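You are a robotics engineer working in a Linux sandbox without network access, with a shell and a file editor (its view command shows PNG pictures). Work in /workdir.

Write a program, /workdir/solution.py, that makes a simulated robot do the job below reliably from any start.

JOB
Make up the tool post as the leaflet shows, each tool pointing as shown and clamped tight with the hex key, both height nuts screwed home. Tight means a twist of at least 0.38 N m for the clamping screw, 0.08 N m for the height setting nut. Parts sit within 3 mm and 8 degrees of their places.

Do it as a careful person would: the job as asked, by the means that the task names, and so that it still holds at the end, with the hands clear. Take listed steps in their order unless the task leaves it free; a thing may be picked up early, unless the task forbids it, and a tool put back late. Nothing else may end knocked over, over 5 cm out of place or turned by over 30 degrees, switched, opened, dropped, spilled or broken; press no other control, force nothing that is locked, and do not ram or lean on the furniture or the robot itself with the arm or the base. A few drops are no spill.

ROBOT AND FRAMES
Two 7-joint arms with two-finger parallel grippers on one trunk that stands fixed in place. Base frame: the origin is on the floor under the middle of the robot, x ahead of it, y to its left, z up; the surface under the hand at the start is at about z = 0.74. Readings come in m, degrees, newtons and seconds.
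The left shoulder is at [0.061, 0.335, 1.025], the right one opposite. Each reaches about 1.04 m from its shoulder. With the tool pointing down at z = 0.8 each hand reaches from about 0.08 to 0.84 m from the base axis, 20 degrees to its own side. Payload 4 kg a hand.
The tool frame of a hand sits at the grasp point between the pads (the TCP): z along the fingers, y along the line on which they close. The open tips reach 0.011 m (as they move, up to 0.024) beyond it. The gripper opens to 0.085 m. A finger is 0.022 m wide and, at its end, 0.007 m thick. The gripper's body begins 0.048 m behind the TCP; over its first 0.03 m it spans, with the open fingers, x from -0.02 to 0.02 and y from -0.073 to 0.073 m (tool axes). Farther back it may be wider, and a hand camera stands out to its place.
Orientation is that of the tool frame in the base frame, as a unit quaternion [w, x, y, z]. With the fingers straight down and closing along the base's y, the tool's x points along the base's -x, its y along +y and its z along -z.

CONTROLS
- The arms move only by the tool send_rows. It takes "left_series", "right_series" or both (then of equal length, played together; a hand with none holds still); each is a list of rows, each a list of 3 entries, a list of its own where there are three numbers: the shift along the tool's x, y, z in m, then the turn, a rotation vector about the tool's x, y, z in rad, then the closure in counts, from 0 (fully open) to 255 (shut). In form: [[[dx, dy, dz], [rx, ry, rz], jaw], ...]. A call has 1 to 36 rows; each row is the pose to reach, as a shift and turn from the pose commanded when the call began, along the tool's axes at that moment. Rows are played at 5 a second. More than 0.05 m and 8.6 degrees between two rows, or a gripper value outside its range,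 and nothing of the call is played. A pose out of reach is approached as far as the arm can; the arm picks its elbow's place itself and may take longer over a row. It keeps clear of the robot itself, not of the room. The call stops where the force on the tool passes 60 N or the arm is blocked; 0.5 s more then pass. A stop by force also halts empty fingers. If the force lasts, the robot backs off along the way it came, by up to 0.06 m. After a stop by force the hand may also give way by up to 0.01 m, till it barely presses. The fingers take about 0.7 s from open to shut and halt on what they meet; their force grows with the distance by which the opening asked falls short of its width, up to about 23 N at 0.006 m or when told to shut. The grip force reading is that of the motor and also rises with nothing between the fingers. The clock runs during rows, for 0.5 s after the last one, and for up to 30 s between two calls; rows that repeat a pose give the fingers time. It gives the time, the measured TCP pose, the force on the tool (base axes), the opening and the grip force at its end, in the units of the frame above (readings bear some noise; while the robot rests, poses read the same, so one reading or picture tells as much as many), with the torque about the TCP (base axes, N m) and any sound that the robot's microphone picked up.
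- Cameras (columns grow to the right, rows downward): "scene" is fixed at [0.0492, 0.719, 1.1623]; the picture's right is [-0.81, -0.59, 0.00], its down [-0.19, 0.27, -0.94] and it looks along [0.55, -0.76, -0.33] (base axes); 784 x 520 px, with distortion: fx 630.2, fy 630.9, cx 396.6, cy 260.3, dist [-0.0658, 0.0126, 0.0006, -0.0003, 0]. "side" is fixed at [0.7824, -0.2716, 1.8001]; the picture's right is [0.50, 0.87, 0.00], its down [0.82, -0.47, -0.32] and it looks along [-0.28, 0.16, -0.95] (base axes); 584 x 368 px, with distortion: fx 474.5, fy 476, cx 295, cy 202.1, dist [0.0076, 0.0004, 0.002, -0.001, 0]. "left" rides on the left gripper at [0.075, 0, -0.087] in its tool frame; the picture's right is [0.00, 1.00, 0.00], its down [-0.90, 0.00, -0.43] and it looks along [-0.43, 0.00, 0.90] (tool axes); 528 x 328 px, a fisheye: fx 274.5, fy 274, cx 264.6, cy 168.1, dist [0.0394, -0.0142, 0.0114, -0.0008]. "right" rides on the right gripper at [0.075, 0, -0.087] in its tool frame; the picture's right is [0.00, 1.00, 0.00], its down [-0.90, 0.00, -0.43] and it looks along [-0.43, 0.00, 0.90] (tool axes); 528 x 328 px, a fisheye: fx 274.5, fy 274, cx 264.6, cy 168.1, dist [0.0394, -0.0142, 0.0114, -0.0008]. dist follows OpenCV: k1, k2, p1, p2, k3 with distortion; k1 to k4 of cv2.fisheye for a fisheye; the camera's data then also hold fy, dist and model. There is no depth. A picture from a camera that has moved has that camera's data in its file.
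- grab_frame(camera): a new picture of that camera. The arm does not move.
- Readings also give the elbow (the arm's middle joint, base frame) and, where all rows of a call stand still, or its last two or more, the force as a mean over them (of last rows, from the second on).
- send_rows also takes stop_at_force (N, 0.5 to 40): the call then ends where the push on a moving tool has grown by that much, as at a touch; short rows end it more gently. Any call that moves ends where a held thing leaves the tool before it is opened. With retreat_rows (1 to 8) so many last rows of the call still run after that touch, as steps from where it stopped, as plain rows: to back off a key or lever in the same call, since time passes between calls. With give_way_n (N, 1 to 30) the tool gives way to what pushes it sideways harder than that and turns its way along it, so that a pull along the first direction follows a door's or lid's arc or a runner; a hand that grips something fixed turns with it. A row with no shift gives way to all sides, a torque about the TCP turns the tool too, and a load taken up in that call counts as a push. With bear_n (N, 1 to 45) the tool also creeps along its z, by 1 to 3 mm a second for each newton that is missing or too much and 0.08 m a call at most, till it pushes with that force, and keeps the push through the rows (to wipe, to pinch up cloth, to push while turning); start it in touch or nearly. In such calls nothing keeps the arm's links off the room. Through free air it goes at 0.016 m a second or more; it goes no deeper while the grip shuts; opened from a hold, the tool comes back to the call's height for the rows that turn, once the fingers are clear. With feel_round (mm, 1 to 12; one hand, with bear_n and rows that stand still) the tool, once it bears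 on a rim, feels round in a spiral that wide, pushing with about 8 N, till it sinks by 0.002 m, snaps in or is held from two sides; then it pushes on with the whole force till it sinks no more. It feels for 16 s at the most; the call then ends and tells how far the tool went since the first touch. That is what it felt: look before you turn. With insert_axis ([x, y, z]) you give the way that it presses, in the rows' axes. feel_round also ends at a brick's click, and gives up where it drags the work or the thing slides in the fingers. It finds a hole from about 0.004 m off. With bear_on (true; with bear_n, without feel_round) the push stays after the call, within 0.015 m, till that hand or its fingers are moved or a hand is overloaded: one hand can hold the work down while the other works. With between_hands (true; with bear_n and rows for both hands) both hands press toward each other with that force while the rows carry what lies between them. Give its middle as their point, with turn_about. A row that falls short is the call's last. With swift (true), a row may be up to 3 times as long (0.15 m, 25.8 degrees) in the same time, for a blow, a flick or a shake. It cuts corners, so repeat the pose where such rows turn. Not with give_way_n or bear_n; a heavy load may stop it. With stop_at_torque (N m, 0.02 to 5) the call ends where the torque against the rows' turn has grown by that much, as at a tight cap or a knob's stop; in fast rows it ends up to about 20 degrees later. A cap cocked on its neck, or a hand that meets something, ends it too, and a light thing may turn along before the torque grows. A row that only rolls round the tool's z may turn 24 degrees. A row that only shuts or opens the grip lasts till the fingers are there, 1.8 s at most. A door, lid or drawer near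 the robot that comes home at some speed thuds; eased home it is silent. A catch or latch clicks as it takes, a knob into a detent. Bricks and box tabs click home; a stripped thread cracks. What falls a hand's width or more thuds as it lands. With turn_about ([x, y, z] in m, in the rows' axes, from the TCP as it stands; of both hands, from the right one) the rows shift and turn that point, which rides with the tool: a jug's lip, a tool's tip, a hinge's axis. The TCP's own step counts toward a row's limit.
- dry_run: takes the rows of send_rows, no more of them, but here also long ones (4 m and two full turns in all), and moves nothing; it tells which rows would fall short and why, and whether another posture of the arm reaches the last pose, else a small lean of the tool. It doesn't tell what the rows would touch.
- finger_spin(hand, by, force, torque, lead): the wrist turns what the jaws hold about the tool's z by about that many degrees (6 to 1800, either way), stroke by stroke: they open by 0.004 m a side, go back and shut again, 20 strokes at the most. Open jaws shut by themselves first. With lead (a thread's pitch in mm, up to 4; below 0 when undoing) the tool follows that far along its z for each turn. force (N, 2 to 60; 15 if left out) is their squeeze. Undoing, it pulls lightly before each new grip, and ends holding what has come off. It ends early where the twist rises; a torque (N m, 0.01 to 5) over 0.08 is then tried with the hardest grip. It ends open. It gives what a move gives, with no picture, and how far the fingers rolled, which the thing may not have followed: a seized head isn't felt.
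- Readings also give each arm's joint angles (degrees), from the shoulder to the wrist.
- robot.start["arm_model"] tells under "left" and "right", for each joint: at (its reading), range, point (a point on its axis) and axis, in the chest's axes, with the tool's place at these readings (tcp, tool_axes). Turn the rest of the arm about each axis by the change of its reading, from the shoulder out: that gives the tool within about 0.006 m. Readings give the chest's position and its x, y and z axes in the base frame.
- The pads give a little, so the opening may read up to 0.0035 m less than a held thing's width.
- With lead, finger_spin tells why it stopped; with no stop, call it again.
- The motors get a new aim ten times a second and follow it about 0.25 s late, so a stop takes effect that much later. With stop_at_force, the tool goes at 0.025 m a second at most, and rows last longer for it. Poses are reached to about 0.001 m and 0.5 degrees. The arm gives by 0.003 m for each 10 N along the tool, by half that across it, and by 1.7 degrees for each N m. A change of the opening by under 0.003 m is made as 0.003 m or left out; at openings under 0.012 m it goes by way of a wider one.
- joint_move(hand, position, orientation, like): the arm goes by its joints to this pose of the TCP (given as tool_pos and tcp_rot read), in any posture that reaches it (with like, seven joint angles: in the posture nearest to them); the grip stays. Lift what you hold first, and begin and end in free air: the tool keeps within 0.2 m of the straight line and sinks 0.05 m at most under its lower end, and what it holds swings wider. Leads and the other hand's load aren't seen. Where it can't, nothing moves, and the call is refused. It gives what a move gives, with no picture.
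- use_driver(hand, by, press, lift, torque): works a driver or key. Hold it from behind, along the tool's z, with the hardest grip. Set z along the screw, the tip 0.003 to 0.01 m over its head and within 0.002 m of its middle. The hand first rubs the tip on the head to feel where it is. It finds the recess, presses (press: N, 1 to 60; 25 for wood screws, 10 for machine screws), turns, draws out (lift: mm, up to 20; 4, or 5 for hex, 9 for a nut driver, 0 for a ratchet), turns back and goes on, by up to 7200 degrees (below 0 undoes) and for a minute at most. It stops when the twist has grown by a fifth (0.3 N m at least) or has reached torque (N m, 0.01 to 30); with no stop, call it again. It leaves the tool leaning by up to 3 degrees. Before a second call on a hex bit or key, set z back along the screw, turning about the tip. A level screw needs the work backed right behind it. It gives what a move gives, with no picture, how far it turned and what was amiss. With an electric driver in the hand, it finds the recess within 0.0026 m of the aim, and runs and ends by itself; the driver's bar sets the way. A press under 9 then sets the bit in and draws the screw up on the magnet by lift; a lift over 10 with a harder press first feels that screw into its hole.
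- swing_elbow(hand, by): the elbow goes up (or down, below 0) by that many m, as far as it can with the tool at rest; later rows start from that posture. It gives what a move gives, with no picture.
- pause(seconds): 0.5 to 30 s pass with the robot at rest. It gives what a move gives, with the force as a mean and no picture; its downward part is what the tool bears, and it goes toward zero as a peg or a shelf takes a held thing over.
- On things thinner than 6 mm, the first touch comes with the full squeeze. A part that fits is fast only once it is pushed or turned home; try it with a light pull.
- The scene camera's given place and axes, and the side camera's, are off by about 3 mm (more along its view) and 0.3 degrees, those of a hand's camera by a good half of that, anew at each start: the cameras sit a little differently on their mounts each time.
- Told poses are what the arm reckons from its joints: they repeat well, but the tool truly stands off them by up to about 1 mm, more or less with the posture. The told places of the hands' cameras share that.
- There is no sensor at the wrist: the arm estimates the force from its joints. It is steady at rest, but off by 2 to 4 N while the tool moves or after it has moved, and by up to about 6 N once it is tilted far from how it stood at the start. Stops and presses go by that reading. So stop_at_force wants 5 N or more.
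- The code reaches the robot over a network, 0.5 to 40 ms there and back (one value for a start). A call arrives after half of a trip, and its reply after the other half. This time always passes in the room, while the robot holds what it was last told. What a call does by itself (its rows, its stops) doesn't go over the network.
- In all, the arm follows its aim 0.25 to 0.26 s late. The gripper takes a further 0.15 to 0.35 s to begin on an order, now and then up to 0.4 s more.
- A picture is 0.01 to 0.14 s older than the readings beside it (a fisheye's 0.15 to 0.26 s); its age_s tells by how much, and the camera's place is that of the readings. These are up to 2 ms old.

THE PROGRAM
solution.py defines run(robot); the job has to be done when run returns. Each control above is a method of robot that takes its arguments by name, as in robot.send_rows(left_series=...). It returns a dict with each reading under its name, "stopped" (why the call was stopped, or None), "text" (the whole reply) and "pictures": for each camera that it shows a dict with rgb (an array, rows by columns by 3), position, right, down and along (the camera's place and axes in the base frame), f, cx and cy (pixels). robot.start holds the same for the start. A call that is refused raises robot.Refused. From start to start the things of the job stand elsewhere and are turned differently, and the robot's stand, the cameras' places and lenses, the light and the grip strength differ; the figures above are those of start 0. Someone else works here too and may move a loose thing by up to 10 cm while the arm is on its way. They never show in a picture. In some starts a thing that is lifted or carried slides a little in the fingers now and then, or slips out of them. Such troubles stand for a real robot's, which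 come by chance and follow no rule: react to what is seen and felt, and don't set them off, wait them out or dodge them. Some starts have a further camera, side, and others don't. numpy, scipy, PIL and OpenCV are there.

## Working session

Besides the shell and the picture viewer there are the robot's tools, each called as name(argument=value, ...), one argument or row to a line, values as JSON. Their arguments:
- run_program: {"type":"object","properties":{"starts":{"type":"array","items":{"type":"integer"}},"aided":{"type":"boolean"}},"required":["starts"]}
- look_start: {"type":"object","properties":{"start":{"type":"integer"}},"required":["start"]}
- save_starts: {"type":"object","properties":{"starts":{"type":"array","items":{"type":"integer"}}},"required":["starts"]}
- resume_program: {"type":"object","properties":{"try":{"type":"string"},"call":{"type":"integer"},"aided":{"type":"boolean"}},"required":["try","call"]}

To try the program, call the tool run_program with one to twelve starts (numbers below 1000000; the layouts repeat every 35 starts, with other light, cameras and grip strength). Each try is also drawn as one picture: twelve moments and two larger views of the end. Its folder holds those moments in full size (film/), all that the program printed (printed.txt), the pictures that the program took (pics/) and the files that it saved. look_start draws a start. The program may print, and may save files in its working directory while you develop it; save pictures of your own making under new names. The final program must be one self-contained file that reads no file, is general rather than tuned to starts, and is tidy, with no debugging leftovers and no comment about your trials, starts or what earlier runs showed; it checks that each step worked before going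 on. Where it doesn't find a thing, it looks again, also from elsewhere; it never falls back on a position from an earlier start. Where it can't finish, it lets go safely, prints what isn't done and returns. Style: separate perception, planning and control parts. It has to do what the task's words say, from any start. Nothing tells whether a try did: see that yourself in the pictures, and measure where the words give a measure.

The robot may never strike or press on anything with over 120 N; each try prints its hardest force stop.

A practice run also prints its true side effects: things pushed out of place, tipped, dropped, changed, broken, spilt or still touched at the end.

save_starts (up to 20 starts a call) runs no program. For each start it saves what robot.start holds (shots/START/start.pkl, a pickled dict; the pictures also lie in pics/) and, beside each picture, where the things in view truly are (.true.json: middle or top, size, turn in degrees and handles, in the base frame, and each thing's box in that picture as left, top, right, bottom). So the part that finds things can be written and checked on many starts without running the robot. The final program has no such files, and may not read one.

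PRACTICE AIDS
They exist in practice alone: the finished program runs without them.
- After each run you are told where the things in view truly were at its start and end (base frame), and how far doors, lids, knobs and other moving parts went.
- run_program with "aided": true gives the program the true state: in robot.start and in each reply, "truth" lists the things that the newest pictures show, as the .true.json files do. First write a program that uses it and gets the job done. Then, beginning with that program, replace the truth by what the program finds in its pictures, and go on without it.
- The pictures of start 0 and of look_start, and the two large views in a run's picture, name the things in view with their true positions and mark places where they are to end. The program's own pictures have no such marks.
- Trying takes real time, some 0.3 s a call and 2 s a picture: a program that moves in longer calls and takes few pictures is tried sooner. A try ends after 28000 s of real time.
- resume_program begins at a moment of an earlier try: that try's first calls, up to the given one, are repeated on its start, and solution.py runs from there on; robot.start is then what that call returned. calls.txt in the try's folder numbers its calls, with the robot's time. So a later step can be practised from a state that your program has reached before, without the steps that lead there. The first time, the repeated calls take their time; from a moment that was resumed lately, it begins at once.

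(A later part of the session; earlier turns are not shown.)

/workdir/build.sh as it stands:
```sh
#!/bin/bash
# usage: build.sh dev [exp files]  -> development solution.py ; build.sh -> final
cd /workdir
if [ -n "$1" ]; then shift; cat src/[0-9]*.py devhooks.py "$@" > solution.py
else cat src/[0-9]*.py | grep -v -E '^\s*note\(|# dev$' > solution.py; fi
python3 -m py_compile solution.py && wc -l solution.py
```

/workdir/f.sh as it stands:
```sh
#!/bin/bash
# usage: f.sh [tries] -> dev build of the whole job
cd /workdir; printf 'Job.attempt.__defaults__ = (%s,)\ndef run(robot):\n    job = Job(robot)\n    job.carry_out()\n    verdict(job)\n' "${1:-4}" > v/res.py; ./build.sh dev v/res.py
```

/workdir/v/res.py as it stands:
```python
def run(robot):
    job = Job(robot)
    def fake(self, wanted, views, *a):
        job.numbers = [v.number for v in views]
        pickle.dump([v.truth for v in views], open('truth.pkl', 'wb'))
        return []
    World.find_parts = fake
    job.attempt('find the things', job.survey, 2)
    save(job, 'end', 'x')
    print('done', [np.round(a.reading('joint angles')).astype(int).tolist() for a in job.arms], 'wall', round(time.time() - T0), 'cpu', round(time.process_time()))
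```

```bash
cd /workdir && cat src/44_grasps.py src/46_plan.py; cat devhooks.py; cat t34.py
```

```text
class Grasp:
    """A way to hold a part: the tool's pose in the part's frame, the opening, and how poor a hold it is.

    The point of the part lies `aside` from the middle of the pads and `depth` behind their tips. A grasp that can bring
    the part to its place has a `lead`: the shift from that place at which the fingers must let go.
    """

    def __init__(self, point, closing, approach, width, aside, depth, cost, lead):
        R = frame(approach, closing)
        self.point, self.width, self.cost = np.array(point) * MM, width * MM, cost
        self.T = pose(self.point - MM * (aside * R[:, 0] + (tip_reach(width) - depth) * R[:, 2]), R)
        self.lead = None if lead is None else pose(np.array(lead) * MM)


def pinches(point, closing, approach, width, pads, cost=0.0, lead=None):
    """Grasps at one point, with the hand either way round. Each of the pads is (pitch, aside, depth)."""
    return [Grasp(point, sign * closing, rot(closing, pitch) @ approach, width, sign * aside, depth,
                  cost + (pitch / 70) ** 2 + 0.4 * max(0.0, 5.5 - depth), lead)
            for pitch, aside, depth in pads for sign in BOTH]


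def either_way(*pads):
    return [(sign * pitch, sign * aside, depth) for pitch, aside, depth in pads for sign in BOTH]


GRASPS = {
    PLUNGERS: [*pinches((-5, 0, 8), Y, -Z, 15.8, [(0, -6, 6.3)], lead=(-12, 0, 0)),
               *pinches((0, 0, 11), Y, -Z, 15.8, [(0, 0, 8), (20, 0, 5.5), (35, 3, 5.5)]),
               *pinches((3, 0, 11), Y, -Z, 15.8, [(45, 0, 4)]),
               *pinches((0, 0, 13), Y, -Z, 15.8, [(0, 0, 2)], 1.0),
               *pinches((7, 0, 8), Y, -X, 15.8, [(0, 0, 10), (0, 0, 2), *either_way((25, 3, 6))]),
               *pinches((0, 0, 11), X, -Z, 19.8, [(0, 0, 8), (25, 0, 5)])],
    SPINDLES: [*pinches((0, 0, 41), Y, -Z, 13.9, [(0, 0, 6), (20, -3, 6)], lead=(0, 0, 2)),
               *pinches((0, 0, 38.5), Y, -Z, 13.9, [(67, -6.5, 5), (82, -6, 8)], lead=(0, 0, 4)),
               *pinches((0, 0, 30), Y, -Z, 21.4, [(37, 4, 6), (52, 4, 6)], 2.0, lead=(0, 0, 4)),
               *pinches((0, 0, 14), Y, Z, 13.9, [(0, 0, 6), (-50, -3, 4), (-98, 0, 6)], 1.0),
               *pinches((0, 0, 22), rot(Y, -8) @ Z, rot(Y, -8) @ -X, 44, [(0, 0, 7)], 1.5)],
    HOLDERS: [*[grasp for yaw, cost in ((0, 0.0), (45, 0.7), (90, 0.7), (135, 0.7)) for grasp in pinches(
                  (STUD_X, 0, 49), level(yaw), -Z, 7.3, [(0, 0, 6.5), *either_way((18, 0, 6))], cost, lead=(0, 0, 8))],
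              *[grasp for s in BOTH for grasp in (
                  *pinches((0, s * 27, 26), X, -Z, 35, [(0, 0, 14), (-s * 45, 0, 12)], 2.0),
                  *pinches((0, s * 30, 19), X, -s * Y, 35, [(0, 0, 14)], 2.0),
                  *[g for t in BOTH for g in pinches((t * 7, s * 27, 19), Z, -t * X, 37.5, [(0, 0, 12), (s * t * 45, 0, 12)], 2.0)])]],
    TOOLS: [*[grasp for x, lead in ((29, 25), (-34, -36)) for z, depth in ((7, 5.5), (9, 4.5))
              for grasp in pinches((x, 0, z), Y, -Z, 11.8, [(0, 0, depth)], lead=(lead, 0, 1.3))],
            *[grasp for roll in (0, 90, 180, 270) for x in (-42, -3, 38) for grasp in pinches(
                np.array([x, 0, 6]) + rot(X, roll) @ Z, rot(X, roll) @ Y, rot(X, roll) @ -Z, 11.9,
                [(0, 0, 5.5), *either_way((25, 7, 4.2))], abs(x) / 60)]],
    SCREWS: [*pinches((0, 0, 26), Y, -Z, 13, [(0, 0, 5), (25, -7, 3.5)], lead=(0, 0, 0)),
             *pinches((0, 0, 24), Y, -Z, 13, [(37, 7, 3.9), (52, 6, 3.6), (67, 3, 3.7), (82, -1, 5.5)], lead=(0, 0, 1)),
             *pinches((0, 0, 8), Y, Z, 7.5, [(0, 0, 5), (-50, -8, 2.5), (-98, -2, 3.2)], 1.0),
             *pinches((0, 0, 14), rot(Y, -8) @ Z, rot(Y, -8) @ -X, 28.3, [(0, 0, 4.2)], 1.5)],
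    NUTS: [*pinches((0, 0, 26), Y, -Z, 21.8, [(0, 0, 7)], lead=(0, 0, 0)),
           *pinches((0, 0, 25), Y, -Z, 21.8, [(20, 2, 6), (38, 4, 7), (53, 4, 7), (68, 3, 7), (98, 0, 8)]),
           *pinches((0, 0, 2), Y, Z, 29.5, [(0, 0, 8), (-40, -3, 7)], 1.0),
           *pinches((0, 0, 15.5), Z, -X, 31, [(0, 0, 8)], 1.5)],
    KEYS: [Grasp((0, 0, 91.7), -Y, X, 6, 0, 15, 0.0, (0, 0, 0)),
           *[grasp for s in BOTH for z, cost in ((32, 0.0), (18, 0.7), (46, 0.7)) for grasp in (
               *pinches((0, 0, z), X, s * Y, 6.9, [(0, 0, 6), *either_way((25, 3, 5))], cost),
               *pinches((0, 0, z), X, s * Y, 6.9, [(0, 0, 2)], cost))]]}

# The ways in which a part may be put down between two grasps.
RESTS = {PLUNGERS: [np.eye(3), rot(Y, -90)], SPINDLES: [np.eye(3), rot(Y, -82)], TOOLS: [np.eye(3)], SCREWS: [rot(Y, -82)],
         HOLDERS: [np.eye(3), rot(X, 90), rot(X, -90)], NUTS: [np.eye(3), rot(Y, -98)], KEYS: []}

# The free room that each needs about its middle for that.
FOOTPRINTS = {PLUNGERS: 0.025, SPINDLES: 0.032, TOOLS: 0.058, SCREWS: 0.03, HOLDERS: 0.052, NUTS: 0.03, KEYS: 0.06}


def labellings(kind, T):
    """The poses that stand for the same lie of a part; those of a turned part start with its y axis level."""
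    if kind.tints is not SILVER:
        return T @ np.array(kind.twins)
    if kind.round or abs(T[2, 2]) < 0.8:
        T = T @ pose(rotation=rot(Z, heading(T[2, :3])))
    return T @ np.array([pose(rotation=rot(Z, a)) for a in range(0, 360, 30 if kind.round else 60)])


@functools.cache
def hands_apart(first, second):
    """Whether two hands can hold a part at once in these grasps, and each can come and go."""
    points = thin(np.vstack(hand_points(round(first.width / MM) + 14)), 0.006)
    shape = hand_shape(round(second.width / MM) + 14)
    return all(shape.depth(apply(pose(b * Z) @ inverse(second.T) @ first.T @ pose(-a * Z), points)).min() > 0.006
               for a, b in ((0, 0), (0.03, 0), (0, 0.03), (0.06, 0), (0, 0.06)))


def meeting(giver, first, taker, second, bench):
    """The cost of a hand-over, and the pose in the air at which the part goes most easily from one grasp to the other."""
    if not hands_apart(first, second):
        return np.inf, None
    across = giver.sign * (second.T - first.T)[:3, 2]
    middle = (first.T + second.T)[:3, 3] / 2
    angles = np.array(list(itertools.product(range(0, 360, 15), (0, -20, 20), (0, -25, 25))))
    rotations = Rotation.from_euler('yxz', angles, degrees=True).as_matrix() @ frame(Y, X) @ frame(across, [3, 5, 7]).T
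    poses = np.array([pose([x, 0, bench + 0.24] - R @ middle, R) for x in (0.4, 0.5) for R in rotations])
    costs = np.tile((angles[:, 1:] ** 2).sum(1) / 2000, 2)
    for arm, grasp in ((giver, first), (taker, second)):
        tools = poses @ grasp.T
        costs = costs + arm.reach.strain(tools) + arm.reach.strain(tools @ pose(-0.06 * Z))
        costs[(tools[:, 2, 2] > 0.05) | (arm.sign * tools[:, 1, 2] > -0.3)] = np.inf
    return costs.min(), poses[costs.argmin()]


class Goal:
    """Poses at any of which a part is wanted, and the grasps that may bring it there, with their leads.

    It comes by way of a place shifted by `via`, and with the given arm, if any.
    """

    def __init__(self, places, leads, via=0.025 * Z, arm=None):
        self.places, self.leads, self.via, self.arm = places, leads, via, arm


def fitting_leads(kind):
    return {grasp: grasp.lead for grasp in GRASPS[kind] if grasp.lead is not None}


def resting_leads(kind):
    return dict.fromkeys(GRASPS[kind], np.eye(4))


def resting_places(kind, spots):
    return [shifted(resting(kind.shape, rot(Z, yaw) @ rotation, 0), spot)
            for spot in spots for rotation in RESTS[kind] for yaw in range(0, 360, 30)]


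Step = collections.namedtuple('Step', 'action arm grasp T')


class Planner:
    """The cheapest chain of picking, putting down and handing over that takes a part to its goal.

    The graph's nodes are holds (an arm and a grasp) and stands (the part's pose now, its places, and free spots). Its
    edges start with hopeful costs, and are checked for room only once a shortest path runs over them.
    """

    PUT, PASS = 5.0, 6.0

    def __init__(self, arms, terrain, part, goal, spots):
        self.terrain, self.kind, self.goal, self.failures = terrain, part.kind, goal, part.failures
        self.holds = [(arm, grasp) for arm in arms for grasp in GRASPS[part.kind]]
        self.stands = [part.T, *goal.places, *resting_places(part.kind, spots)]
        self.first_spot = 1 + len(goal.places)
        self.twins = np.array([labellings(part.kind, T) for T in self.stands])
        self.twins[1:self.first_spot] = np.array(goal.places)[:, None]
        self.strains = np.array([self._strains(arm, grasp) for arm, grasp in self.holds])
        holder = next((arm for arm in arms if arm.held is part), None)
        self.source = self.holds.index((holder, holder.grasp)) if holder else len(self.holds)
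        self.checked = {}

    def _tools(self, grasp, stand):
        lead = self.goal.leads.get(grasp, np.eye(4)) if 0 < stand < self.first_spot else np.eye(4)
        return self.twins[stand] @ lead @ grasp.T

    def _strains(self, arm, grasp):
        tools = self.twins @ grasp.T
        tools[1:self.first_spot] = [self._tools(grasp, stand) for stand in range(1, self.first_spot)]
        possible = (tools[..., 2, 2] < -0.1) & (abs(tools[..., 2, 1]) < 0.55)
        possible[1:self.first_spot, 1:] = False
        possible[1:self.first_spot] &= grasp in self.goal.leads and self.goal.arm in (None, arm)
        possible[self.first_spot:] &= tools[self.first_spot:, :, 2, 2] < -0.45
        before = tools.copy()
        before[..., :3, 3] += 0.035 * Z
        before[1:self.first_spot, :, :3, 3] += self.goal.via - 0.035 * Z
        strains = np.full(possible.shape, np.inf)
        strains[possible] = (np.maximum(arm.reach.strain(tools[possible]), arm.reach.strain(before[possible]))
                             + 2 * abs(tools[possible][:, 2, 1]))
        return strains

    def _check_stand(self, hold, stand):
        grasp, tools, best = self.holds[hold][1], self._tools(self.holds[hold][1], stand), (np.inf, None)
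        for twin in np.argsort(self.strains[hold, stand]):
            if self.strains[hold, stand, twin] < best[0]:
                cost = self.strains[hold, stand, twin] + self.terrain.crowding(tools[twin], grasp.width, grasp.width + SLACK)
                best = min(best, (cost, self.twins[stand, twin]), key=lambda item: item[0])
        return best

    def _may_pass(self, first, second):
        return (first[0] is not second[0] and np.linalg.norm(first[1].point - second[1].point) > 0.04
                and first[1].T[:3, 2] @ second[1].T[:3, 2] < 0.6 and self.kind in (TOOLS, KEYS))

    def solve(self):
        """The cost and the steps; an infinite cost and no steps if there is no way."""
        n, m = len(self.holds), len(self.stands)
        tolls, extras = np.full((2, n + m, n + m), np.inf)
        tolls[n:, :n] = [0.01 + grasp.cost + 3 * self.failures[grasp] for _, grasp in self.holds]
        tolls[n + 1:n + self.first_spot] = np.inf
        tolls[:n, n + 1:] = np.where(np.arange(1, m) < self.first_spot, 0.01, self.PUT)
        tolls[:n, :n] = [[self.PASS + b[1].cost if self._may_pass(a, b) else np.inf for b in self.holds] for a in self.holds]
        extras[:n, n:], extras[n:, :n], extras[:n, :n] = self.strains.min(2), self.strains.min(2).T, 0
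        for hold, stand in np.argwhere(np.isfinite(extras[:n, n:n + self.first_spot])):
            self._check(hold, n + stand, extras)
        for _ in range(1500):
            costs, before = csgraph.dijkstra(csgraph.csgraph_from_dense(tolls + extras, null_value=np.inf),
                                             indices=self.source, return_predecessors=True)
            path = [n + 1 + costs[n + 1:n + self.first_spot].argmin()]
            if np.isinf(costs[path[0]]):
                break
            while path[0] != self.source:
                path.insert(0, before[path[0]])
            edges = list(zip(path, path[1:]))
            if not sum(self._check(*sorted(edge), extras) for edge in edges):
                return costs[path[-1]], [self._step(*edge) for edge in edges]
        return np.inf, []

    def _check(self, hold, other, extras):
        """Find the true cost of an edge; tells whether that was still to do."""
        if (hold, other) in self.checked:
            return False
        n = len(self.holds)
        cost, self.checked[hold, other] = (self._check_stand(hold, other - n) if other >= n else
                                           meeting(*self.holds[hold], *self.holds[other], self.terrain.bench))
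        extras[hold, other] = extras[other, hold] = cost
        return True

    def _step(self, source, target):
        n = len(self.holds)
        action = 'pick' if source >= n else 'pass' if target < n else 'place' if target < n + self.first_spot else 'put'
        return Step(action, *self.holds[target if target < n else source], self.checked[tuple(sorted((source, target)))])


def plan_push(arms, part, terrain, whole, front):
    """A short push with the shut fingers that gives a hemmed-in part the most room: the arm, where it starts, the shift.

    The terrain is given without the part and with it; the part has to stay well behind the bench's front edge.
    """
    skin = apply(part.T, part.shape.skin)
    floor = max(skin[:, 2].min(), np.percentile(terrain.read(terrain.top, skin), 25))
    core = np.maximum(skin - 0.0015 * unit(skin - part.middle), floor * Z - X - Y)
    room = cv2.distanceTransform((terrain.top < floor + 0.003).astype(np.uint8), cv2.DIST_L2, 5).clip(0, 30)
    tips = hand_points(0)[0]
    tips = tips[tips[:, 2] > (tip_reach(0) - 8) * MM]
    best = (np.inf, None)
    for azimuth in range(0, 360, 15):
        way, across = level(azimuth), level(azimuth + 90)
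        ends = list(itertools.takewhile(
            lambda d: terrain.gap(core + d * way, 0) > -0.002 and (skin + d * way)[:, 0].min() > front + 0.03,
            np.arange(0.004, 0.05, 0.004)))[2:]
        if not ends:
            continue
        rooms = [terrain.read(room, skin + d * way) for d in ends]
        gains = [r.min() + r.mean() + 50 * d for r, d in zip(rooms, ends)]
        distance = ends[np.argmax(gains)]
        back = (skin[abs((skin - part.middle) @ across) < 0.008] @ way).min()
        for yaw, lean in itertools.product(range(0, 360, 90), [0 * X, *(0.45 * level(a) for a in range(0, 360, 45))]):
            R = spin(lean) @ rot(Z, azimuth + yaw) @ DOWN
            points = tips @ R.T
            start = pose((back - 0.004 - (points @ way).max()) * way + (floor + 0.002 - points[:, 2].min()) * Z
                         + (part.middle - points.mean(0)) @ across * across, R)
            path = [shifted(start, d * way) for d in np.linspace(0, distance + 0.004, 5)]
            for arm in arms:
                cost = arm.reach.strain([shifted(start, 0.035 * Z), *path]).max() + np.linalg.norm(lean) - max(gains) / 4
                if cost < best[0]:
                    cost += whole.crowding(start, 0.0) + max(terrain.crowding(T, 0.0) for T in path)
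                    best = min(best, (cost, (arm, start, (distance + 0.004) * way)), key=lambda item: item[0])
    return best[1]


import pickle, time, os, re
np.set_printoptions(precision=2, suppress=True, linewidth=200)
_call = Arm.call
import builtins
LOG = None
def print(*a, **k):
    global LOG
    if 'dev.py' in __import__('sys').argv[0] or __import__('os').getcwd() == '/workdir': return builtins.print(*a, **k)
    LOG = LOG or open('log.txt', 'w')
    k['flush'] = True; builtins.print(*a, **k, file=LOG)
    if isinstance(a[0], str) and not a[0].startswith((' ', '==')): builtins.print(CALLS[0], *[str(v)[:150] for v in a], flush=True)
def verdict(job):
    if job.world.home is None or 'truth' not in job.robot.start: return
    seen = {}
    for arm in job.arms:
        try: views = job.close_views(arm, job.world.block.middle, 1, 0.26)
        except Trouble: continue
        for v in views:
            for t in v.truth or []: seen[t['name'], tuple(np.round(t['centre'], 2))] = t
    job.let_be()
    block = [t for t in seen.values() if 'block' in t['name']]
    spindles = [t for t in seen.values() if 'spindle' in t['name'] and abs(t['centre'][2] - 0.81) < 0.01]
    B = job.world.block.T
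    if block: B = pose([*block[0]['centre'][:2], BENCH], B[:3, :3])
    elif len(spindles) == 2: B = pose([*np.mean([t['centre'][:2] for t in spindles], 0), BENCH], B[:3, :3])
    out = []
    for seat in SEATS[2:]:
        c = apply(B @ seat.T, seat.kind.shape.corners); c = (c.min(0) + c.max(0)) / 2
        ts = [t for t in seen.values() if seat.kind.name in t['name'] and ('holder' in t['name']) == (seat.kind is HOLDERS) and 'board' not in t['name']]
        t = min(ts, key=lambda t: np.linalg.norm(t['centre'] - c), default=None)
        if t is None: out.append(seat.name[4:] + ' unseen'); continue
        d = (t['centre'] - c) @ B[:3, :3] / MM
        turn = 0 if seat.kind.round else min(abs(wrap(t['yaw'] - heading((B @ T)[:3, 0]) - {TOOLS: 90}.get(seat.kind, 0))) for T in seat.poses) if seat.kind is not SPINDLES else abs((t['yaw'] - heading(B[:3, 0])) % 60 - 30)
        if np.linalg.norm(d) > 2.2 or turn > 5 or t['tilt'] > 3: out.append('%s %s turn %d tilt %d' % (seat.name[4:], np.round(d, 1), turn, t['tilt']))
    print('VERDICT', 'fine' if not out else out, 'wall', round(time.time() - T0))
SHOTS = []
CALLS = [0]
T0 = time.time()
def look(self, name=''):
    r = self.robot.grab_frame(camera=self.side); pic = r['pictures'][self.side]
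    CALLS[0] += 1
    pickle.dump({'pic': pic, 'side': self.side, 'T': self.T, 'width': self.width, 'name': name, 'mount': self.mount}, open('s%04d.pkl' % CALLS[0], 'wb'))
    v = self.view(pic); v.number = CALLS[0]; v.truth = r.get('truth')
    return v
def call(self, control, **a):
    CALLS[0] += 1
    try:
        return _call(self, control, **a)
    except Trouble as e:
        if 'refused' in str(e): CALLS[0] -= 1
        raise
    finally:
        r = self.readings
        ex = [l for l in r['text'].split('\n') if l and not l.startswith(('left_', 'right_', 'chest', 't:')) and 'joints allow' not in l]
        ex = [l.split('; the commanded')[0].replace('the force on the tool changed by as much as was asked', 'force') for l in ex]
        if ex: print('  #', CALLS[0], r.get('t'), control, ex, self.force)
Arm.look, Arm.call = look, call
GLOBALS = {'block': BLOCK, 'rest': REST, 'leaflet': LEAFLET, 'L': BOARDS[1], 'R': BOARDS[-1], **{'shape ' + k.name: k.shape for k in KINDS}, **{'kind ' + k.name: k for k in KINDS},
           **{s.name: s for s in SEATS}, **{f'grasp {k.name} {i}': g for k in KINDS for i, g in enumerate(GRASPS[k])}}
CLASSES = {c.__name__: c for c in (Job, Arm, World, Body, Part, Reach)}
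def save(job, name, step=None):
    ids = {id(v): k for k, v in GLOBALS.items()}; ids[id(job.robot)] = 'robot'; ids.update({id(c): 'class ' + n for n, c in CLASSES.items()}); ids[id(job.arms[0].readings)] = 'readings'
    class P(pickle.Pickler):
        def persistent_id(self, o): return 'view' if isinstance(o, View) else ids.get(id(o))
    with open(name + '.state', 'wb') as f: P(f).dump((job, CALLS[0], step, {k: v for k, v in job.arms[0].readings.items() if k not in ('pictures', 'truth')}))
def restore(robot, path):
    readings = {}
    class U(pickle.Unpickler):
        def persistent_load(self, k): return {'robot': robot, 'view': None, 'readings': readings}[k] if k in ('robot', 'view', 'readings') else CLASSES[k[6:]] if k.startswith('class ') else GLOBALS[k]
    job, CALLS[0], step, old = U(open('/workdir/runs/' + path + '.state', 'rb')).load()
    readings.update(old)
    if robot: readings.update(robot.start)
    for p in job.world.parts: p.views = []
    job.step = step
    return job
def resume(robot, path, last=None):
    job = restore(robot, path)
    names = [n for n, _ in job.steps()]
    if last:
        steps = job.steps()[:names.index(last) + 1]; job.steps = lambda: steps
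    job.carry_out(names.index(job.step))
    if not last: verdict(job)
def show(view, bodies, name, half=None, size=400):
    uv = view.project(apply(bodies[0].T, bodies[0].shape.corners)); c = (uv.min(0) + uv.max(0)) / 2; h = half or max((uv.max(0) - uv.min(0)).max() / 2 * 1.5, 30)
    s = size / 2 / h; M = np.array([[s, 0, size / 2 - s * c[0]], [0, s, size / 2 - s * c[1]]])
    im = cv2.warpAffine(view.rgb[:, :, ::-1].copy(), M, (size, size), flags=cv2.INTER_CUBIC); im = (255 * (im / 255.) ** 0.7).astype(np.uint8)
    for b in bodies[:1] + [b for b in bodies[1:] if np.linalg.norm(b.middle - bodies[0].middle) < 0.12]:
        t = Trace(b, view, 2, [o for o in bodies if o is not b])
        for p, k in zip(t.pixels, t.match()): cv2.circle(im, tuple(np.round((s * (p - c) + size / 2) * 16).astype(int).tolist()), 14, (0, int(255 * k), int(255 * (1 - k))), -1, cv2.LINE_AA, 4)
    cv2.putText(im, '%d %s' % (CALLS[0], name), (3, 14), 0, 0.5, (0, 255, 255), 1)
    cv2.imwrite('o%04d_%s.jpg' % (CALLS[0], name.replace(' ', '_')), im)
def desc(steps): return ' | '.join('%s %s g%d tilt%d'%(s.action,s.arm.side[0],[k for k in GRASPS.values() if s.grasp in k][0].index(s.grasp),angle((s.T@s.grasp.T)[:3,2],-Z))+(' @%s'%np.round(s.T[:3,3],2) if s.action in('put','pass') else '') for s in steps)
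def note(name, *values, view=None, bodies=(), steps=None, job=None):
    if job:
        print('==', CALLS[0], *values, 't', job.arms[0].readings['t'], 'wall', round(time.time() - T0), 'cpu', round(time.process_time()), flush=True)
        steps = vars(job).pop('steps', None)
        if values[0] in dict(job.steps()): save(job, 'c%04d' % CALLS[0], values[0])
        if steps: job.steps = steps
        return
    if view is not None and getattr(view, 'truth', None) and name != 'block':
        b = bodies[0]; c = apply(b.T, b.shape.corners); c = (c.min(0) + c.max(0)) / 2
        ts = [t for t in view.truth if {'ends': 'tool'}.get(b.shape.name, b.shape.name) in t['name'] and ('holder' in t['name']) == (b.shape.name == 'holder') and 'board' not in t['name']]
        if ts:
            t = min(ts, key=lambda t: np.linalg.norm(t['centre'] - c))
            values = (*values, 'TRUE', (t['centre'] - c) / MM, 'yaw', t['yaw'], round(heading(b.T[:3, 0])), 'tilt', t['tilt'], round(angle(b.T[:3, 2], Z), 1))
    print('  ', CALLS[0], name, *[round(float(v), 2) if isinstance(v, (float, np.floating)) else v for v in values], desc(steps) if steps else '', flush=True)
    if view is not None: show(view, bodies, name)
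def truth(arm, name, radius=0.12):
    r = arm.robot.grab_frame(camera=arm.side); CALLS[0] += 1
    for t in r.get('truth') or []:
        if name in t['name'] and np.linalg.norm(np.array(t['centre'][:2]) - arm.T[:2, 3]) < radius: print('   truth', t['name'], t['centre'], t['yaw'], t['tilt'])
def nearest(w, kind, xy):
    return min((p for p in w.parts if p.kind is kind), key=lambda p: np.linalg.norm(p.middle[:2] - xy))
def rel(crew, T): return (inverse(crew.world.block.T) @ T)[:3, 3] / MM
def at(crew, x, y, z, yaw=0): return crew.world.block.T @ pose(np.array([x, y, z]) * MM, rot(Z, yaw))
exec(open('/workdir/t30.py').read())
def topmap(job, focus=None, half=0.12, name=None):
    t=job.terrain(); c=np.round((focus[:2]-t.ORIGIN)/MM).astype(int); h=int(half/MM)
    top=t.top[c[0]-h:c[0]+h,c[1]-h:c[1]+h][::-1,::-1]
    im=cv2.applyColorMap((np.sqrt(((top-BENCH)/0.09).clip(0,1))*255).astype(np.uint8),cv2.COLORMAP_VIRIDIS)
    return cv2.resize(im,(400,400),interpolation=cv2.INTER_NEAREST)
def why(job,part,goal):
    P=Planner(job.arms, job.terrain([part]), part, goal, job.free_spots(part))
    c,s=P.solve(); print(c,desc(s))
    for h,(arm,g) in enumerate(P.holds):
        if np.isfinite(P.strains[h,0].min()):
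            k=P.strains[h,0].argmin(); T=P._tools(g,0)[k]; f,hd=(apply(T,p) for p in hand_points(round(g.width/MM))); f2,hd2=(apply(T,p) for p in hand_points(round(g.width/MM)+7))
            print(arm.side,h%len(GRASPS[part.kind]),g.point*1e3,round(P.strains[h,0,k],2),P._check_stand(h,0)[0],np.round(np.array([P.terrain.gap(f,1),P.terrain.gap(hd,3),P.terrain.gap(f2,1),P.terrain.gap(hd2,3)])*1e3,1))
def allshots(run,lo=0,hi=99999): return [shot(run,int(f[-8:-4])) for f in sorted(glob.glob(f'runs/{run}/s*.pkl')) if lo<=int(f[-8:-4])<=hi]
```

```bash
cd /workdir && ./f.sh 5
```

```text
2801 solution.py
```

run_program(
  starts=[1,2,3,4,5,6,7],
  aided=true,
)

```text
start 1: the program ran to its end; ended at 2151 s after 899 calls; force stops 0; side effects: post key was pushed out of place; picture: runs/041_start1/film.png
truly, at the start (base frame, m): locking plunger middle [0.533, 0.098, 0.748], turned -109.0 degrees; cam spindle middle [0.704, -0.15, 0.762], turned 166.0 degrees; spare tool holder middle [0.649, -0.422, 0.768], turned 157.0 degrees; spare turning tool middle [0.749, -0.304, 0.746], turned -23.0 degrees; locking plunger middle [0.708, 0.161, 0.757], turned -17.0 degrees; cam spindle middle [0.635, 0.176, 0.771], turned 159.0 degrees; spare tool holder middle [0.438, 0.134, 0.768], turned -16.0 degrees; spare turning tool middle [0.492, 0.28, 0.755], turned -91.0 degrees; clamping screw middle [0.626, -0.216, 0.754], turned 159.0 degrees; clamping screw middle [0.612, -0.287, 0.754], turned -121.0 degrees; height setting nut middle [0.449, -0.239, 0.755], turned 147.0 degrees; clamping screw middle [0.599, 0.203, 0.754], turned -29.0 degrees; clamping screw middle [0.615, 0.277, 0.754], turned -40.0 degrees; height setting nut middle [0.692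, 0.344, 0.752], turned -170.0 degrees; large hex key middle [0.462, -0.041, 0.759], turned -111.0 degrees; hex key rest middle [0.462, -0.041, 0.748], turned -111.0 degrees
truly, at the end (base frame, m): locking plunger middle [0.655, -0.061, 0.793], turned 90.0 degrees; cam spindle middle [0.655, -0.041, 0.81], turned 150.0 degrees; spare tool holder middle [0.655, -0.08, 0.798], turned -89.0 degrees; spare turning tool middle [0.647, -0.087, 0.786], turned -89.0 degrees; locking plunger middle [0.655, 0.021, 0.793], turned -90.0 degrees; cam spindle middle [0.655, 0.001, 0.81], turned 91.0 degrees; spare tool holder middle [0.655, 0.04, 0.798], turned 89.0 degrees; spare turning tool middle [0.662, 0.047, 0.786], turned 89.0 degrees; clamping screw middle [0.629, -0.089, 0.806], turned -58.0 degrees; clamping screw middle [0.681, -0.088, 0.806], turned -90.0 degrees; height setting nut middle [0.449, -0.239, 0.755], turned 147.0 degrees; clamping screw middle [0.629, 0.049, 0.806], turned 122.0 degrees; clamping screw middle [0.681, 0.048, 0.806], turned 118.0 degrees; height setting nut middle [0.692, 0.344, 0.752], turned -170.0 degrees; yellow duster middle [0.568, -0.745, 0.759], its own corners [[0.671, -0.825, 0.756], [0.604, -0.727, 0.743], [0.565, -0.589, 0.741], [0.485, -0.834, 0.741]], 35% lying open; first holder board middle [0.605, -0.265, 0.759], turned -90.0 degrees
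124 fit the right plunger: a plunger is not where it should be
164 fit the right plunger: a plunger is not where it should be
203 fit the right plunger: a plunger is not where it should be
596 fit the near left screw: a screw is not where it should be
735 tighten the far left screw: a key is not where it should be
760 tighten the far left screw: a key is not where it should be
786 tighten the far left screw: a key is not where it should be
811 tighten the far left screw: a key is not where it should be
887 tighten the far left screw: a key is not where it should be
889 Not done: tighten the far left screw, tighten the near left screw, tighten the far right screw, tighten the near right screw, put the key back, fit th
899 VERDICT ['left nut [ 37.9 307.9 -79.9] turn 0 tilt 98', 'right nut [-206.5 -162.5  -77.2] turn 0 tilt 0'] wall 1701

start 2: the program ran to its end; ended at 3039 s after 1111 calls; force stops 0; side effects: none; picture: runs/041_start2/film.png
truly, at the start (base frame, m): locking plunger middle [0.528, -0.249, 0.757], turned 73.0 degrees; cam spindle middle [0.676, -0.327, 0.75], turned -90.0 degrees; spare tool holder middle [0.496, -0.087, 0.768], turned 83.0 degrees; spare turning tool middle [0.467, -0.183, 0.746], turned -13.0 degrees; locking plunger middle [0.54, 0.389, 0.748], turned 61.0 degrees; cam spindle middle [0.578, 0.232, 0.773], turned 5.0 degrees; spare tool holder middle [0.653, 0.199, 0.777], turned 50.0 degrees; spare turning tool middle [0.462, 0.17, 0.746], turned -121.0 degrees; clamping screw middle [0.58, -0.22, 0.765], turned -90.0 degrees; clamping screw middle [0.599, -0.284, 0.754], turned 21.0 degrees; height setting nut middle [0.534, 0.073, 0.755], turned -27.0 degrees; clamping screw middle [0.634,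 0.299, 0.754], turned 13.0 degrees; clamping screw middle [0.583, 0.369, 0.745], turned 66.0 degrees; height setting nut middle [0.484, 0.413, 0.755], turned -77.0 degrees; second holder board middle [0.602, 0.261, 0.759], turned -97.0 degrees; large hex key middle [0.459, 0.053, 0.759], turned -87.0 degrees
truly, at the end (base frame, m): locking plunger middle [0.655, -0.011, 0.793], turned 90.0 degrees; cam spindle middle [0.655, 0.01, 0.81], turned 89.0 degrees; spare tool holder middle [0.655, -0.029, 0.798], turned -90.0 degrees; spare turning tool middle [0.647, -0.037, 0.786], turned -90.0 degrees; locking plunger middle [0.655, 0.071, 0.793], turned 90.0 degrees; cam spindle middle [0.655, 0.051, 0.81], turned -90.0 degrees; spare tool holder middle [0.655, 0.091, 0.798], turned 89.0 degrees; spare turning tool middle [0.665, 0.1, 0.786], turned 90.0 degrees; clamping screw middle [0.629, -0.038, 0.806], turned -21.0 degrees; clamping screw middle [0.681, -0.038, 0.806], turned -85.0 degrees; height setting nut middle [0.534, 0.073, 0.755], turned -27.0 degrees; clamping screw middle [0.681, 0.099, 0.806], turned 101.0 degrees; clamping screw middle [0.629, 0.1, 0.806], turned -73.0 degrees; height setting nut middle [0.484, 0.413, 0.755], turned -77.0 degrees; yellow duster middle [0.568, -0.695, 0.759], its own corners [[0.672, -0.774, 0.756], [0.605, -0.677, 0.743], [0.565, -0.538, 0.741], [0.485, -0.783, 0.741]], 35% lying open; second holder board middle [0.602, 0.261, 0.759], turned -97.0 degrees
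542 tighten the far left screw: the key did not get into the screw
588 tighten the near left screw: the key did not get into the screw
594 tighten the near left screw: the key did not get into the screw
662 tighten the near left screw: the key did not get into the screw
668 tighten the near left screw: the key did not get into the screw
881 tighten the far right screw: the key did not get into the screw
887 tighten the far right screw: the key did not get into the screw
948 tighten the far right screw: the key did not get into the screw
954 tighten the far right screw: the key did not get into the screw
1068 tighten the far right screw: the key did not get into the screw
1101 Not done: tighten the far right screw, tighten the near right screw, put the key back, fit the left nut, fit the right nut, put the block back
1111 VERDICT ['left tool [2.5 2.8 0.3] turn 0 tilt 0', 'left nut [-120.7  -12.2  -77. ] turn 0 tilt 0', 'right nut [-120.7   99.8  -77. ] turn 0 tilt 0'] wall 2309

start 3: the program ran to its end; ended at 2987 s after 1130 calls; force stops 0; side effects: none; picture: runs/041_start3/film.png
truly, at the start (base frame, m): locking plunger middle [0.532, -0.022, 0.748], turned 33.0 degrees; cam spindle middle [0.597, 0.202, 0.762], turned -5.0 degrees; spare tool holder middle [0.431, -0.235, 0.768], turned -130.0 degrees; spare turning tool middle [0.65, -0.148, 0.755], turned -170.0 degrees; locking plunger middle [0.54, 0.033, 0.748], turned -126.0 degrees; cam spindle middle [0.622, 0.359, 0.771], turned -169.0 degrees; spare tool holder middle [0.675, 0.247, 0.777], turned 101.0 degrees; spare turning tool middle [0.531, 0.438, 0.746], turned 75.0 degrees; clamping screw middle [0.6, -0.125, 0.754], turned -28.0 degrees; clamping screw middle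 [0.563, -0.208, 0.754], turned -24.0 degrees; height setting nut middle [0.757, -0.283, 0.755], turned 79.0 degrees; clamping screw middle [0.58, 0.33, 0.765], turned -90.0 degrees; clamping screw middle [0.632, 0.439, 0.745], turned -101.0 degrees; height setting nut middle [0.428, 0.338, 0.755], turned -60.0 degrees; first holder board middle [0.606, -0.162, 0.759], turned -91.0 degrees; second holder board middle [0.605, 0.325, 0.759], turned -90.0 degrees
truly, at the end (base frame, m): locking plunger middle [0.655, 0.039, 0.793], turned -90.0 degrees; cam spindle middle [0.655, 0.059, 0.81], turned 30.0 degrees; spare tool holder middle [0.655, 0.02, 0.798], turned -91.0 degrees; spare turning tool middle [0.647, 0.013, 0.786], turned -91.0 degrees; locking plunger middle [0.655, 0.121, 0.793], turned -90.0 degrees; cam spindle middle [0.655, 0.101, 0.81], turned -90.0 degrees; spare tool holder middle [0.655, 0.14, 0.798], turned 90.0 degrees; spare turning tool middle [0.662, 0.148, 0.786], turned 89.0 degrees; clamping screw middle [0.629, 0.149, 0.806], turned 150.0 degrees; clamping screw middle [0.681, 0.011, 0.806], turned -108.0 degrees; height setting nut middle [0.655, 0.024, 0.832], turned -72.0 degrees; clamping screw middle [0.681, 0.149, 0.806], turned -58.0 degrees; clamping screw middle [0.629, 0.012, 0.806], turned -160.0 degrees; height setting nut middle [0.655, 0.137, 0.832], turned 90.0 degrees; yellow duster middle [0.568, -0.645, 0.759], its own corners [[0.671, -0.725, 0.756], [0.604, -0.627, 0.743], [0.565, -0.489, 0.741], [0.485, -0.734, 0.741]], 35% lying open; second holder board middle [0.605, 0.325, 0.759], turned -90.0 degrees
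417 fit the near left screw: a screw is not where it should be
452 fit the near left screw: a screw is not where it should be
711 fit the near right screw: a screw is not where it should be
1120 The tool post is made up.
1130 VERDICT fine wall 2176

start 4: the program ran to its end; ended at 969 s after 645 calls; force stops 0; side effects: none; picture: runs/041_start4/film.png
truly, at the start (base frame, m): locking plunger middle [0.731, -0.096, 0.748], turned 47.0 degrees; cam spindle middle [0.506, -0.288, 0.771], turned -154.0 degrees; spare tool holder middle [0.446, -0.17, 0.768], turned -137.0 degrees; spare turning tool middle [0.603, -0.337, 0.751], turned 90.0 degrees; locking plunger middle [0.556, 0.08, 0.748], turned -142.0 degrees; cam spindle middle [0.58, 0.225, 0.773], turned -90.0 degrees; spare tool holder middle [0.482, 0.345, 0.776], turned 49.0 degrees; spare turning tool middle [0.738, 0.333, 0.746], turned -159.0 degrees; clamping screw middle [0.616, -0.243, 0.754], turned -179.0 degrees; clamping screw middle [0.574, -0.257, 0.754], turned -37.0 degrees; height setting nut middle [0.583, -0.09, 0.755], turned -130.0 degrees; clamping screw middle [0.58, 0.28, 0.765], turned -90.0 degrees; clamping screw middle [0.611, 0.297, 0.754], turned 83.0 degrees; height setting nut middle [0.696, 0.153, 0.755], turned 129.0 degrees; second holder board middle [0.605, 0.275, 0.759], turned -90.0 degrees; large hex key middle [0.47, 0.073, 0.759], turned -82.0 degrees
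truly, at the end (base frame, m): locking plunger middle [0.655, -0.011, 0.793], turned 90.0 degrees; cam spindle middle [0.655, 0.009, 0.81], turned -91.0 degrees; spare tool holder middle [0.655, -0.03, 0.798], turned -90.0 degrees; spare turning tool middle [0.631, 0.434, 0.746], turned -180.0 degrees; locking plunger middle [0.655, 0.071, 0.793], turned 90.0 degrees; cam spindle middle [0.655, 0.051, 0.81], turned -30.0 degrees; spare tool holder middle [0.655, 0.09, 0.798], turned 90.0 degrees; spare turning tool middle [0.662, 0.097, 0.786], turned -93.0 degrees; clamping screw middle [0.616, -0.243, 0.754], turned -179.0 degrees; clamping screw middle [0.574, -0.257, 0.754], turned -37.0 degrees; height setting nut middle [0.583, -0.09, 0.755], turned -130.0 degrees; clamping screw middle [0.58, 0.28, 0.765], turned -90.0 degrees; clamping screw middle [0.61, 0.297, 0.754], turned 83.0 degrees; height setting nut middle [0.696, 0.153, 0.755], turned 129.0 degrees; yellow duster middle [0.568, -0.695, 0.759], its own corners [[0.672, -0.774, 0.756], [0.605, -0.677, 0.743], [0.565, -0.538, 0.741], [0.485, -0.783, 0.741]], 35% lying open; second holder board middle [0.605, 0.275, 0.759], turned -90.0 degrees
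278 fit the left tool: a tool is not where it should be
310 fit the left tool: a tool is not where it should be
409 fit the left tool: a tool is not where it should be
487 fit the left tool: a tool is not where it should be
624 fit the left tool: the tool did not go into its slot
635 Not done: fit the left tool, fit the right tool, fit the far left screw, fit the near left screw, fit the far right screw, fit the near right screw, t
645 VERDICT ['left tool [-1.1 -0.3  0.5] turn 177 tilt 90', 'right tool [ 8.  67.3 -4.5] turn 0 tilt 0', 'far left screw [-101.3  181.4  -41.2] turn 0 tilt 0', 'n wall 841

start 5: the program ran to its end; ended at 2471 s after 895 calls; force stops 0; side effects: none; picture: runs/041_start5/film.png
truly, at the start (base frame, m): locking plunger middle [0.683, -0.145, 0.748], turned 31.0 degrees; cam spindle middle [0.397, 0.131, 0.762], turned 125.0 degrees; spare tool holder middle [0.436, -0.086, 0.768], turned -112.0 degrees; spare turning tool middle [0.618, -0.263, 0.755], turned -102.0 degrees; locking plunger middle [0.518, 0.002, 0.748], turned 98.0 degrees; cam spindle middle [0.53, 0.225, 0.773], turned -90.0 degrees; spare tool holder middle [0.615, 0.231, 0.777], turned 90.0 degrees; spare turning tool middle [0.415, 0.301, 0.752], turned -64.0 degrees; clamping screw middle [0.53, -0.22, 0.765], turned -90.0 degrees; clamping screw middle [0.547, -0.323, 0.745], turned -18.0 degrees; height setting nut middle [0.518, -0.378, 0.755], turned 37.0 degrees; clamping screw middle [0.53, 0.28, 0.765], turned -90.0 degrees; clamping screw middle [0.523, 0.386, 0.745], turned 6.0 degrees; height setting nut middle [0.711, 0.14, 0.755], turned 62.0 degrees; second holder board middle [0.555, 0.275, 0.759], turned -90.0 degrees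; tool post block middle [0.605, 0.03, 0.781], turned -90.0 degrees
truly, at the end (base frame, m): locking plunger middle [0.605, -0.011, 0.793], turned -90.0 degrees; cam spindle middle [0.605, 0.009, 0.81], turned 22.0 degrees; spare tool holder middle [0.605, -0.029, 0.798], turned -90.0 degrees; spare turning tool middle [0.596, -0.036, 0.786], turned -90.0 degrees; locking plunger middle [0.605, 0.071, 0.793], turned 90.0 degrees; cam spindle middle [0.605, 0.051, 0.81], turned -30.0 degrees; spare tool holder middle [0.605, 0.091, 0.798], turned 89.0 degrees; spare turning tool middle [0.613, 0.098, 0.786], turned 89.0 degrees; clamping screw middle [0.631, -0.038, 0.806], turned -115.0 degrees; clamping screw middle [0.579, -0.038, 0.806], turned 120.0 degrees; height setting nut middle [0.518, -0.378, 0.755], turned 37.0 degrees; clamping screw middle [0.631, 0.099, 0.806], turned 25.0 degrees; clamping screw middle [0.579, 0.1, 0.806], turned 137.0 degrees; height setting nut middle [0.711, 0.14, 0.755], turned 62.0 degrees; yellow duster middle [0.518, -0.695, 0.759], its own corners [[0.622, -0.774, 0.756], [0.555, -0.677, 0.743], [0.515, -0.539, 0.741], [0.435, -0.783, 0.741]], 35% lying open; second holder board middle [0.555, 0.275, 0.759], turned -90.0 degrees
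87 fit the left plunger: a plunger is not where it should be
566 fit the near right screw: the fingers did not get hold of the screw
581 fit the near right screw: the fingers did not get hold of the screw
596 fit the near right screw: a screw is not where it should be
695 tighten the far left screw: the key did not get into the screw
739 tighten the near left screw: the key did not get into the screw
779 tighten the far right screw: the key did not get into the screw
785 tighten the far right screw: the key did not get into the screw
797 tighten the far right screw: the key could not be handed over
805 tighten the far right screw: the key did not get into the screw
816 tighten the far right screw: the key could not be handed over
829 put down what is held: the key could not be handed over
842 put down what is held: the key could not be handed over
847 Not done: tighten the far right screw, tighten the near right screw, put the key back, fit the left nut, fit the right nut, put the block back
895 VERDICT ['right spindle [ 0.4 -0.  -0.1] turn 7 tilt 0', 'left nut [105.4  54.5 -77.3] turn 0 tilt 0', 'right nut [105.4 166.5 -77.3] turn 0 tilt 0'] wall 1933

start 6: the program ran to its end; ended at 3058 s after 1064 calls; force stops 0; side effects: none; picture: runs/041_start6/film.png
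truly, at the start (base frame, m): locking plunger middle [0.805, -0.119, 0.748], turned 136.0 degrees; cam spindle middle [0.564, -0.309, 0.771], turned 31.0 degrees; spare tool holder middle [0.682, -0.178, 0.777], turned 13.0 degrees; spare turning tool middle [0.569, -0.165, 0.754], turned 91.0 degrees; locking plunger middle [0.767, 0.105, 0.748], turned 170.0 degrees; cam spindle middle [0.63, 0.175, 0.773], turned -90.0 degrees; spare tool holder middle [0.56, 0.191, 0.777], turned 22.0 degrees; spare turning tool middle [0.756, 0.323, 0.746], turned 78.0 degrees; clamping screw middle [0.672, -0.244, 0.754], turned -1.0 degrees; clamping screw middle [0.593, -0.367, 0.745], turned -172.0 degrees; height setting nut middle [0.611, -0.062, 0.755], turned -175.0 degrees; clamping screw middle [0.63, 0.23, 0.765], turned -90.0 degrees; clamping screw middle [0.64, 0.339, 0.745], turned 86.0 degrees; height setting nut middle [0.487, 0.156, 0.755], turned 45.0 degrees; first holder board middle [0.649, -0.256, 0.759], turned -89.0 degrees; large hex key middle [0.521, -0.021, 0.759], turned -64.0 degrees
truly, at the end (base frame, m): locking plunger middle [0.695, -0.064, 0.793], turned -92.0 degrees; cam spindle middle [0.695, -0.044, 0.81], turned 28.0 degrees; spare tool holder middle [0.694, -0.083, 0.798], turned -93.0 degrees; spare turning tool middle [0.685, -0.09, 0.786], turned -94.0 degrees; locking plunger middle [0.697, 0.017, 0.793], turned -93.0 degrees; cam spindle middle [0.697, -0.002, 0.81], turned -49.0 degrees; spare tool holder middle [0.698, 0.037, 0.798], turned 88.0 degrees; spare turning tool middle [0.706, 0.045, 0.786], turned 87.0 degrees; clamping screw middle [0.672, 0.047, 0.806], turned 133.0 degrees; clamping screw middle [0.719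, -0.093, 0.806], turned -91.0 degrees; height setting nut middle [0.694, -0.079, 0.832], turned -76.0 degrees; clamping screw middle [0.724, 0.045, 0.806], turned 38.0 degrees; clamping screw middle [0.667, -0.09, 0.806], turned -164.0 degrees; height setting nut middle [0.698, 0.033, 0.832], turned -140.0 degrees; yellow duster middle [0.618, -0.745, 0.759], its own corners [[0.722, -0.824, 0.756], [0.655, -0.727, 0.743], [0.615, -0.588, 0.741], [0.535, -0.833, 0.741]], 35% lying open
701 tighten the far left screw: the key did not get into the screw
840 tighten the far right screw: the key did not get into the screw
1054 The tool post is made up.
1064 VERDICT ['left spindle [ 0.2  0.  -0.1] turn 16 tilt 0'] wall 2245

start 7: the program ran to its end; ended at 2415 s after 824 calls; force stops 0; side effects: none; picture: runs/041_start7/film.png
truly, at the start (base frame, m): locking plunger middle [0.487, -0.261, 0.748], turned 160.0 degrees; cam spindle middle [0.468, -0.485, 0.762], turned 122.0 degrees; spare tool holder middle [0.602, -0.251, 0.768], turned 83.0 degrees; spare turning tool middle [0.673, -0.466, 0.753], turned 21.0 degrees; locking plunger middle [0.711, 0.255, 0.748], turned 38.0 degrees; cam spindle middle [0.564, 0.13, 0.771], turned -159.0 degrees; spare tool holder middle [0.69, 0.081, 0.772], turned -177.0 degrees; spare turning tool middle [0.444, 0.237, 0.746], turned 124.0 degrees; clamping screw middle [0.53, -0.37, 0.765], turned -90.0 degrees; clamping screw middle [0.562, -0.396, 0.754], turned 41.0 degrees; height setting nut middle [0.401, -0.411, 0.755], turned 162.0 degrees; clamping screw middle [0.586, 0.088, 0.754], turned 25.0 degrees; clamping screw middle [0.57, 0.182, 0.754], turned 30.0 degrees; height setting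 nut middle [0.538, 0.006, 0.755], turned 94.0 degrees; first holder board middle [0.555, -0.365, 0.759], turned -90.0 degrees; second holder board middle [0.555, 0.125, 0.759], turned -90.0 degrees
truly, at the end (base frame, m): locking plunger middle [0.605, -0.161, 0.793], turned 90.0 degrees; cam spindle middle [0.605, -0.14, 0.81], turned 151.0 degrees; spare tool holder middle [0.605, -0.179, 0.798], turned -90.0 degrees; spare turning tool middle [0.597, -0.187, 0.786], turned -91.0 degrees; locking plunger middle [0.605, -0.079, 0.793], turned -90.0 degrees; cam spindle middle [0.605, -0.099, 0.81], turned -151.0 degrees; spare tool holder middle [0.605, -0.06, 0.798], turned 90.0 degrees; spare turning tool middle [0.612, -0.052, 0.786], turned 90.0 degrees; clamping screw middle [0.579, -0.188, 0.806], turned -101.0 degrees; clamping screw middle [0.631, -0.188, 0.806], turned -105.0 degrees; height setting nut middle [0.605, -0.176, 0.832], turned -29.0 degrees; clamping screw middle [0.579, -0.051, 0.806], turned 139.0 degrees; clamping screw middle [0.631, -0.051, 0.806], turned 135.0 degrees; height setting nut middle [0.605, -0.063, 0.832], turned -54.0 degrees; first holder board middle [0.555, -0.365, 0.759], turned -90.0 degrees; yellow duster middle [0.518, -0.845, 0.759], its own corners [[0.622, -0.924, 0.756], [0.555, -0.827, 0.743], [0.515, -0.689, 0.741], [0.435, -0.933, 0.741]], 35% lying open
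814 The tool post is made up.
824 VERDICT fine wall 1899
```

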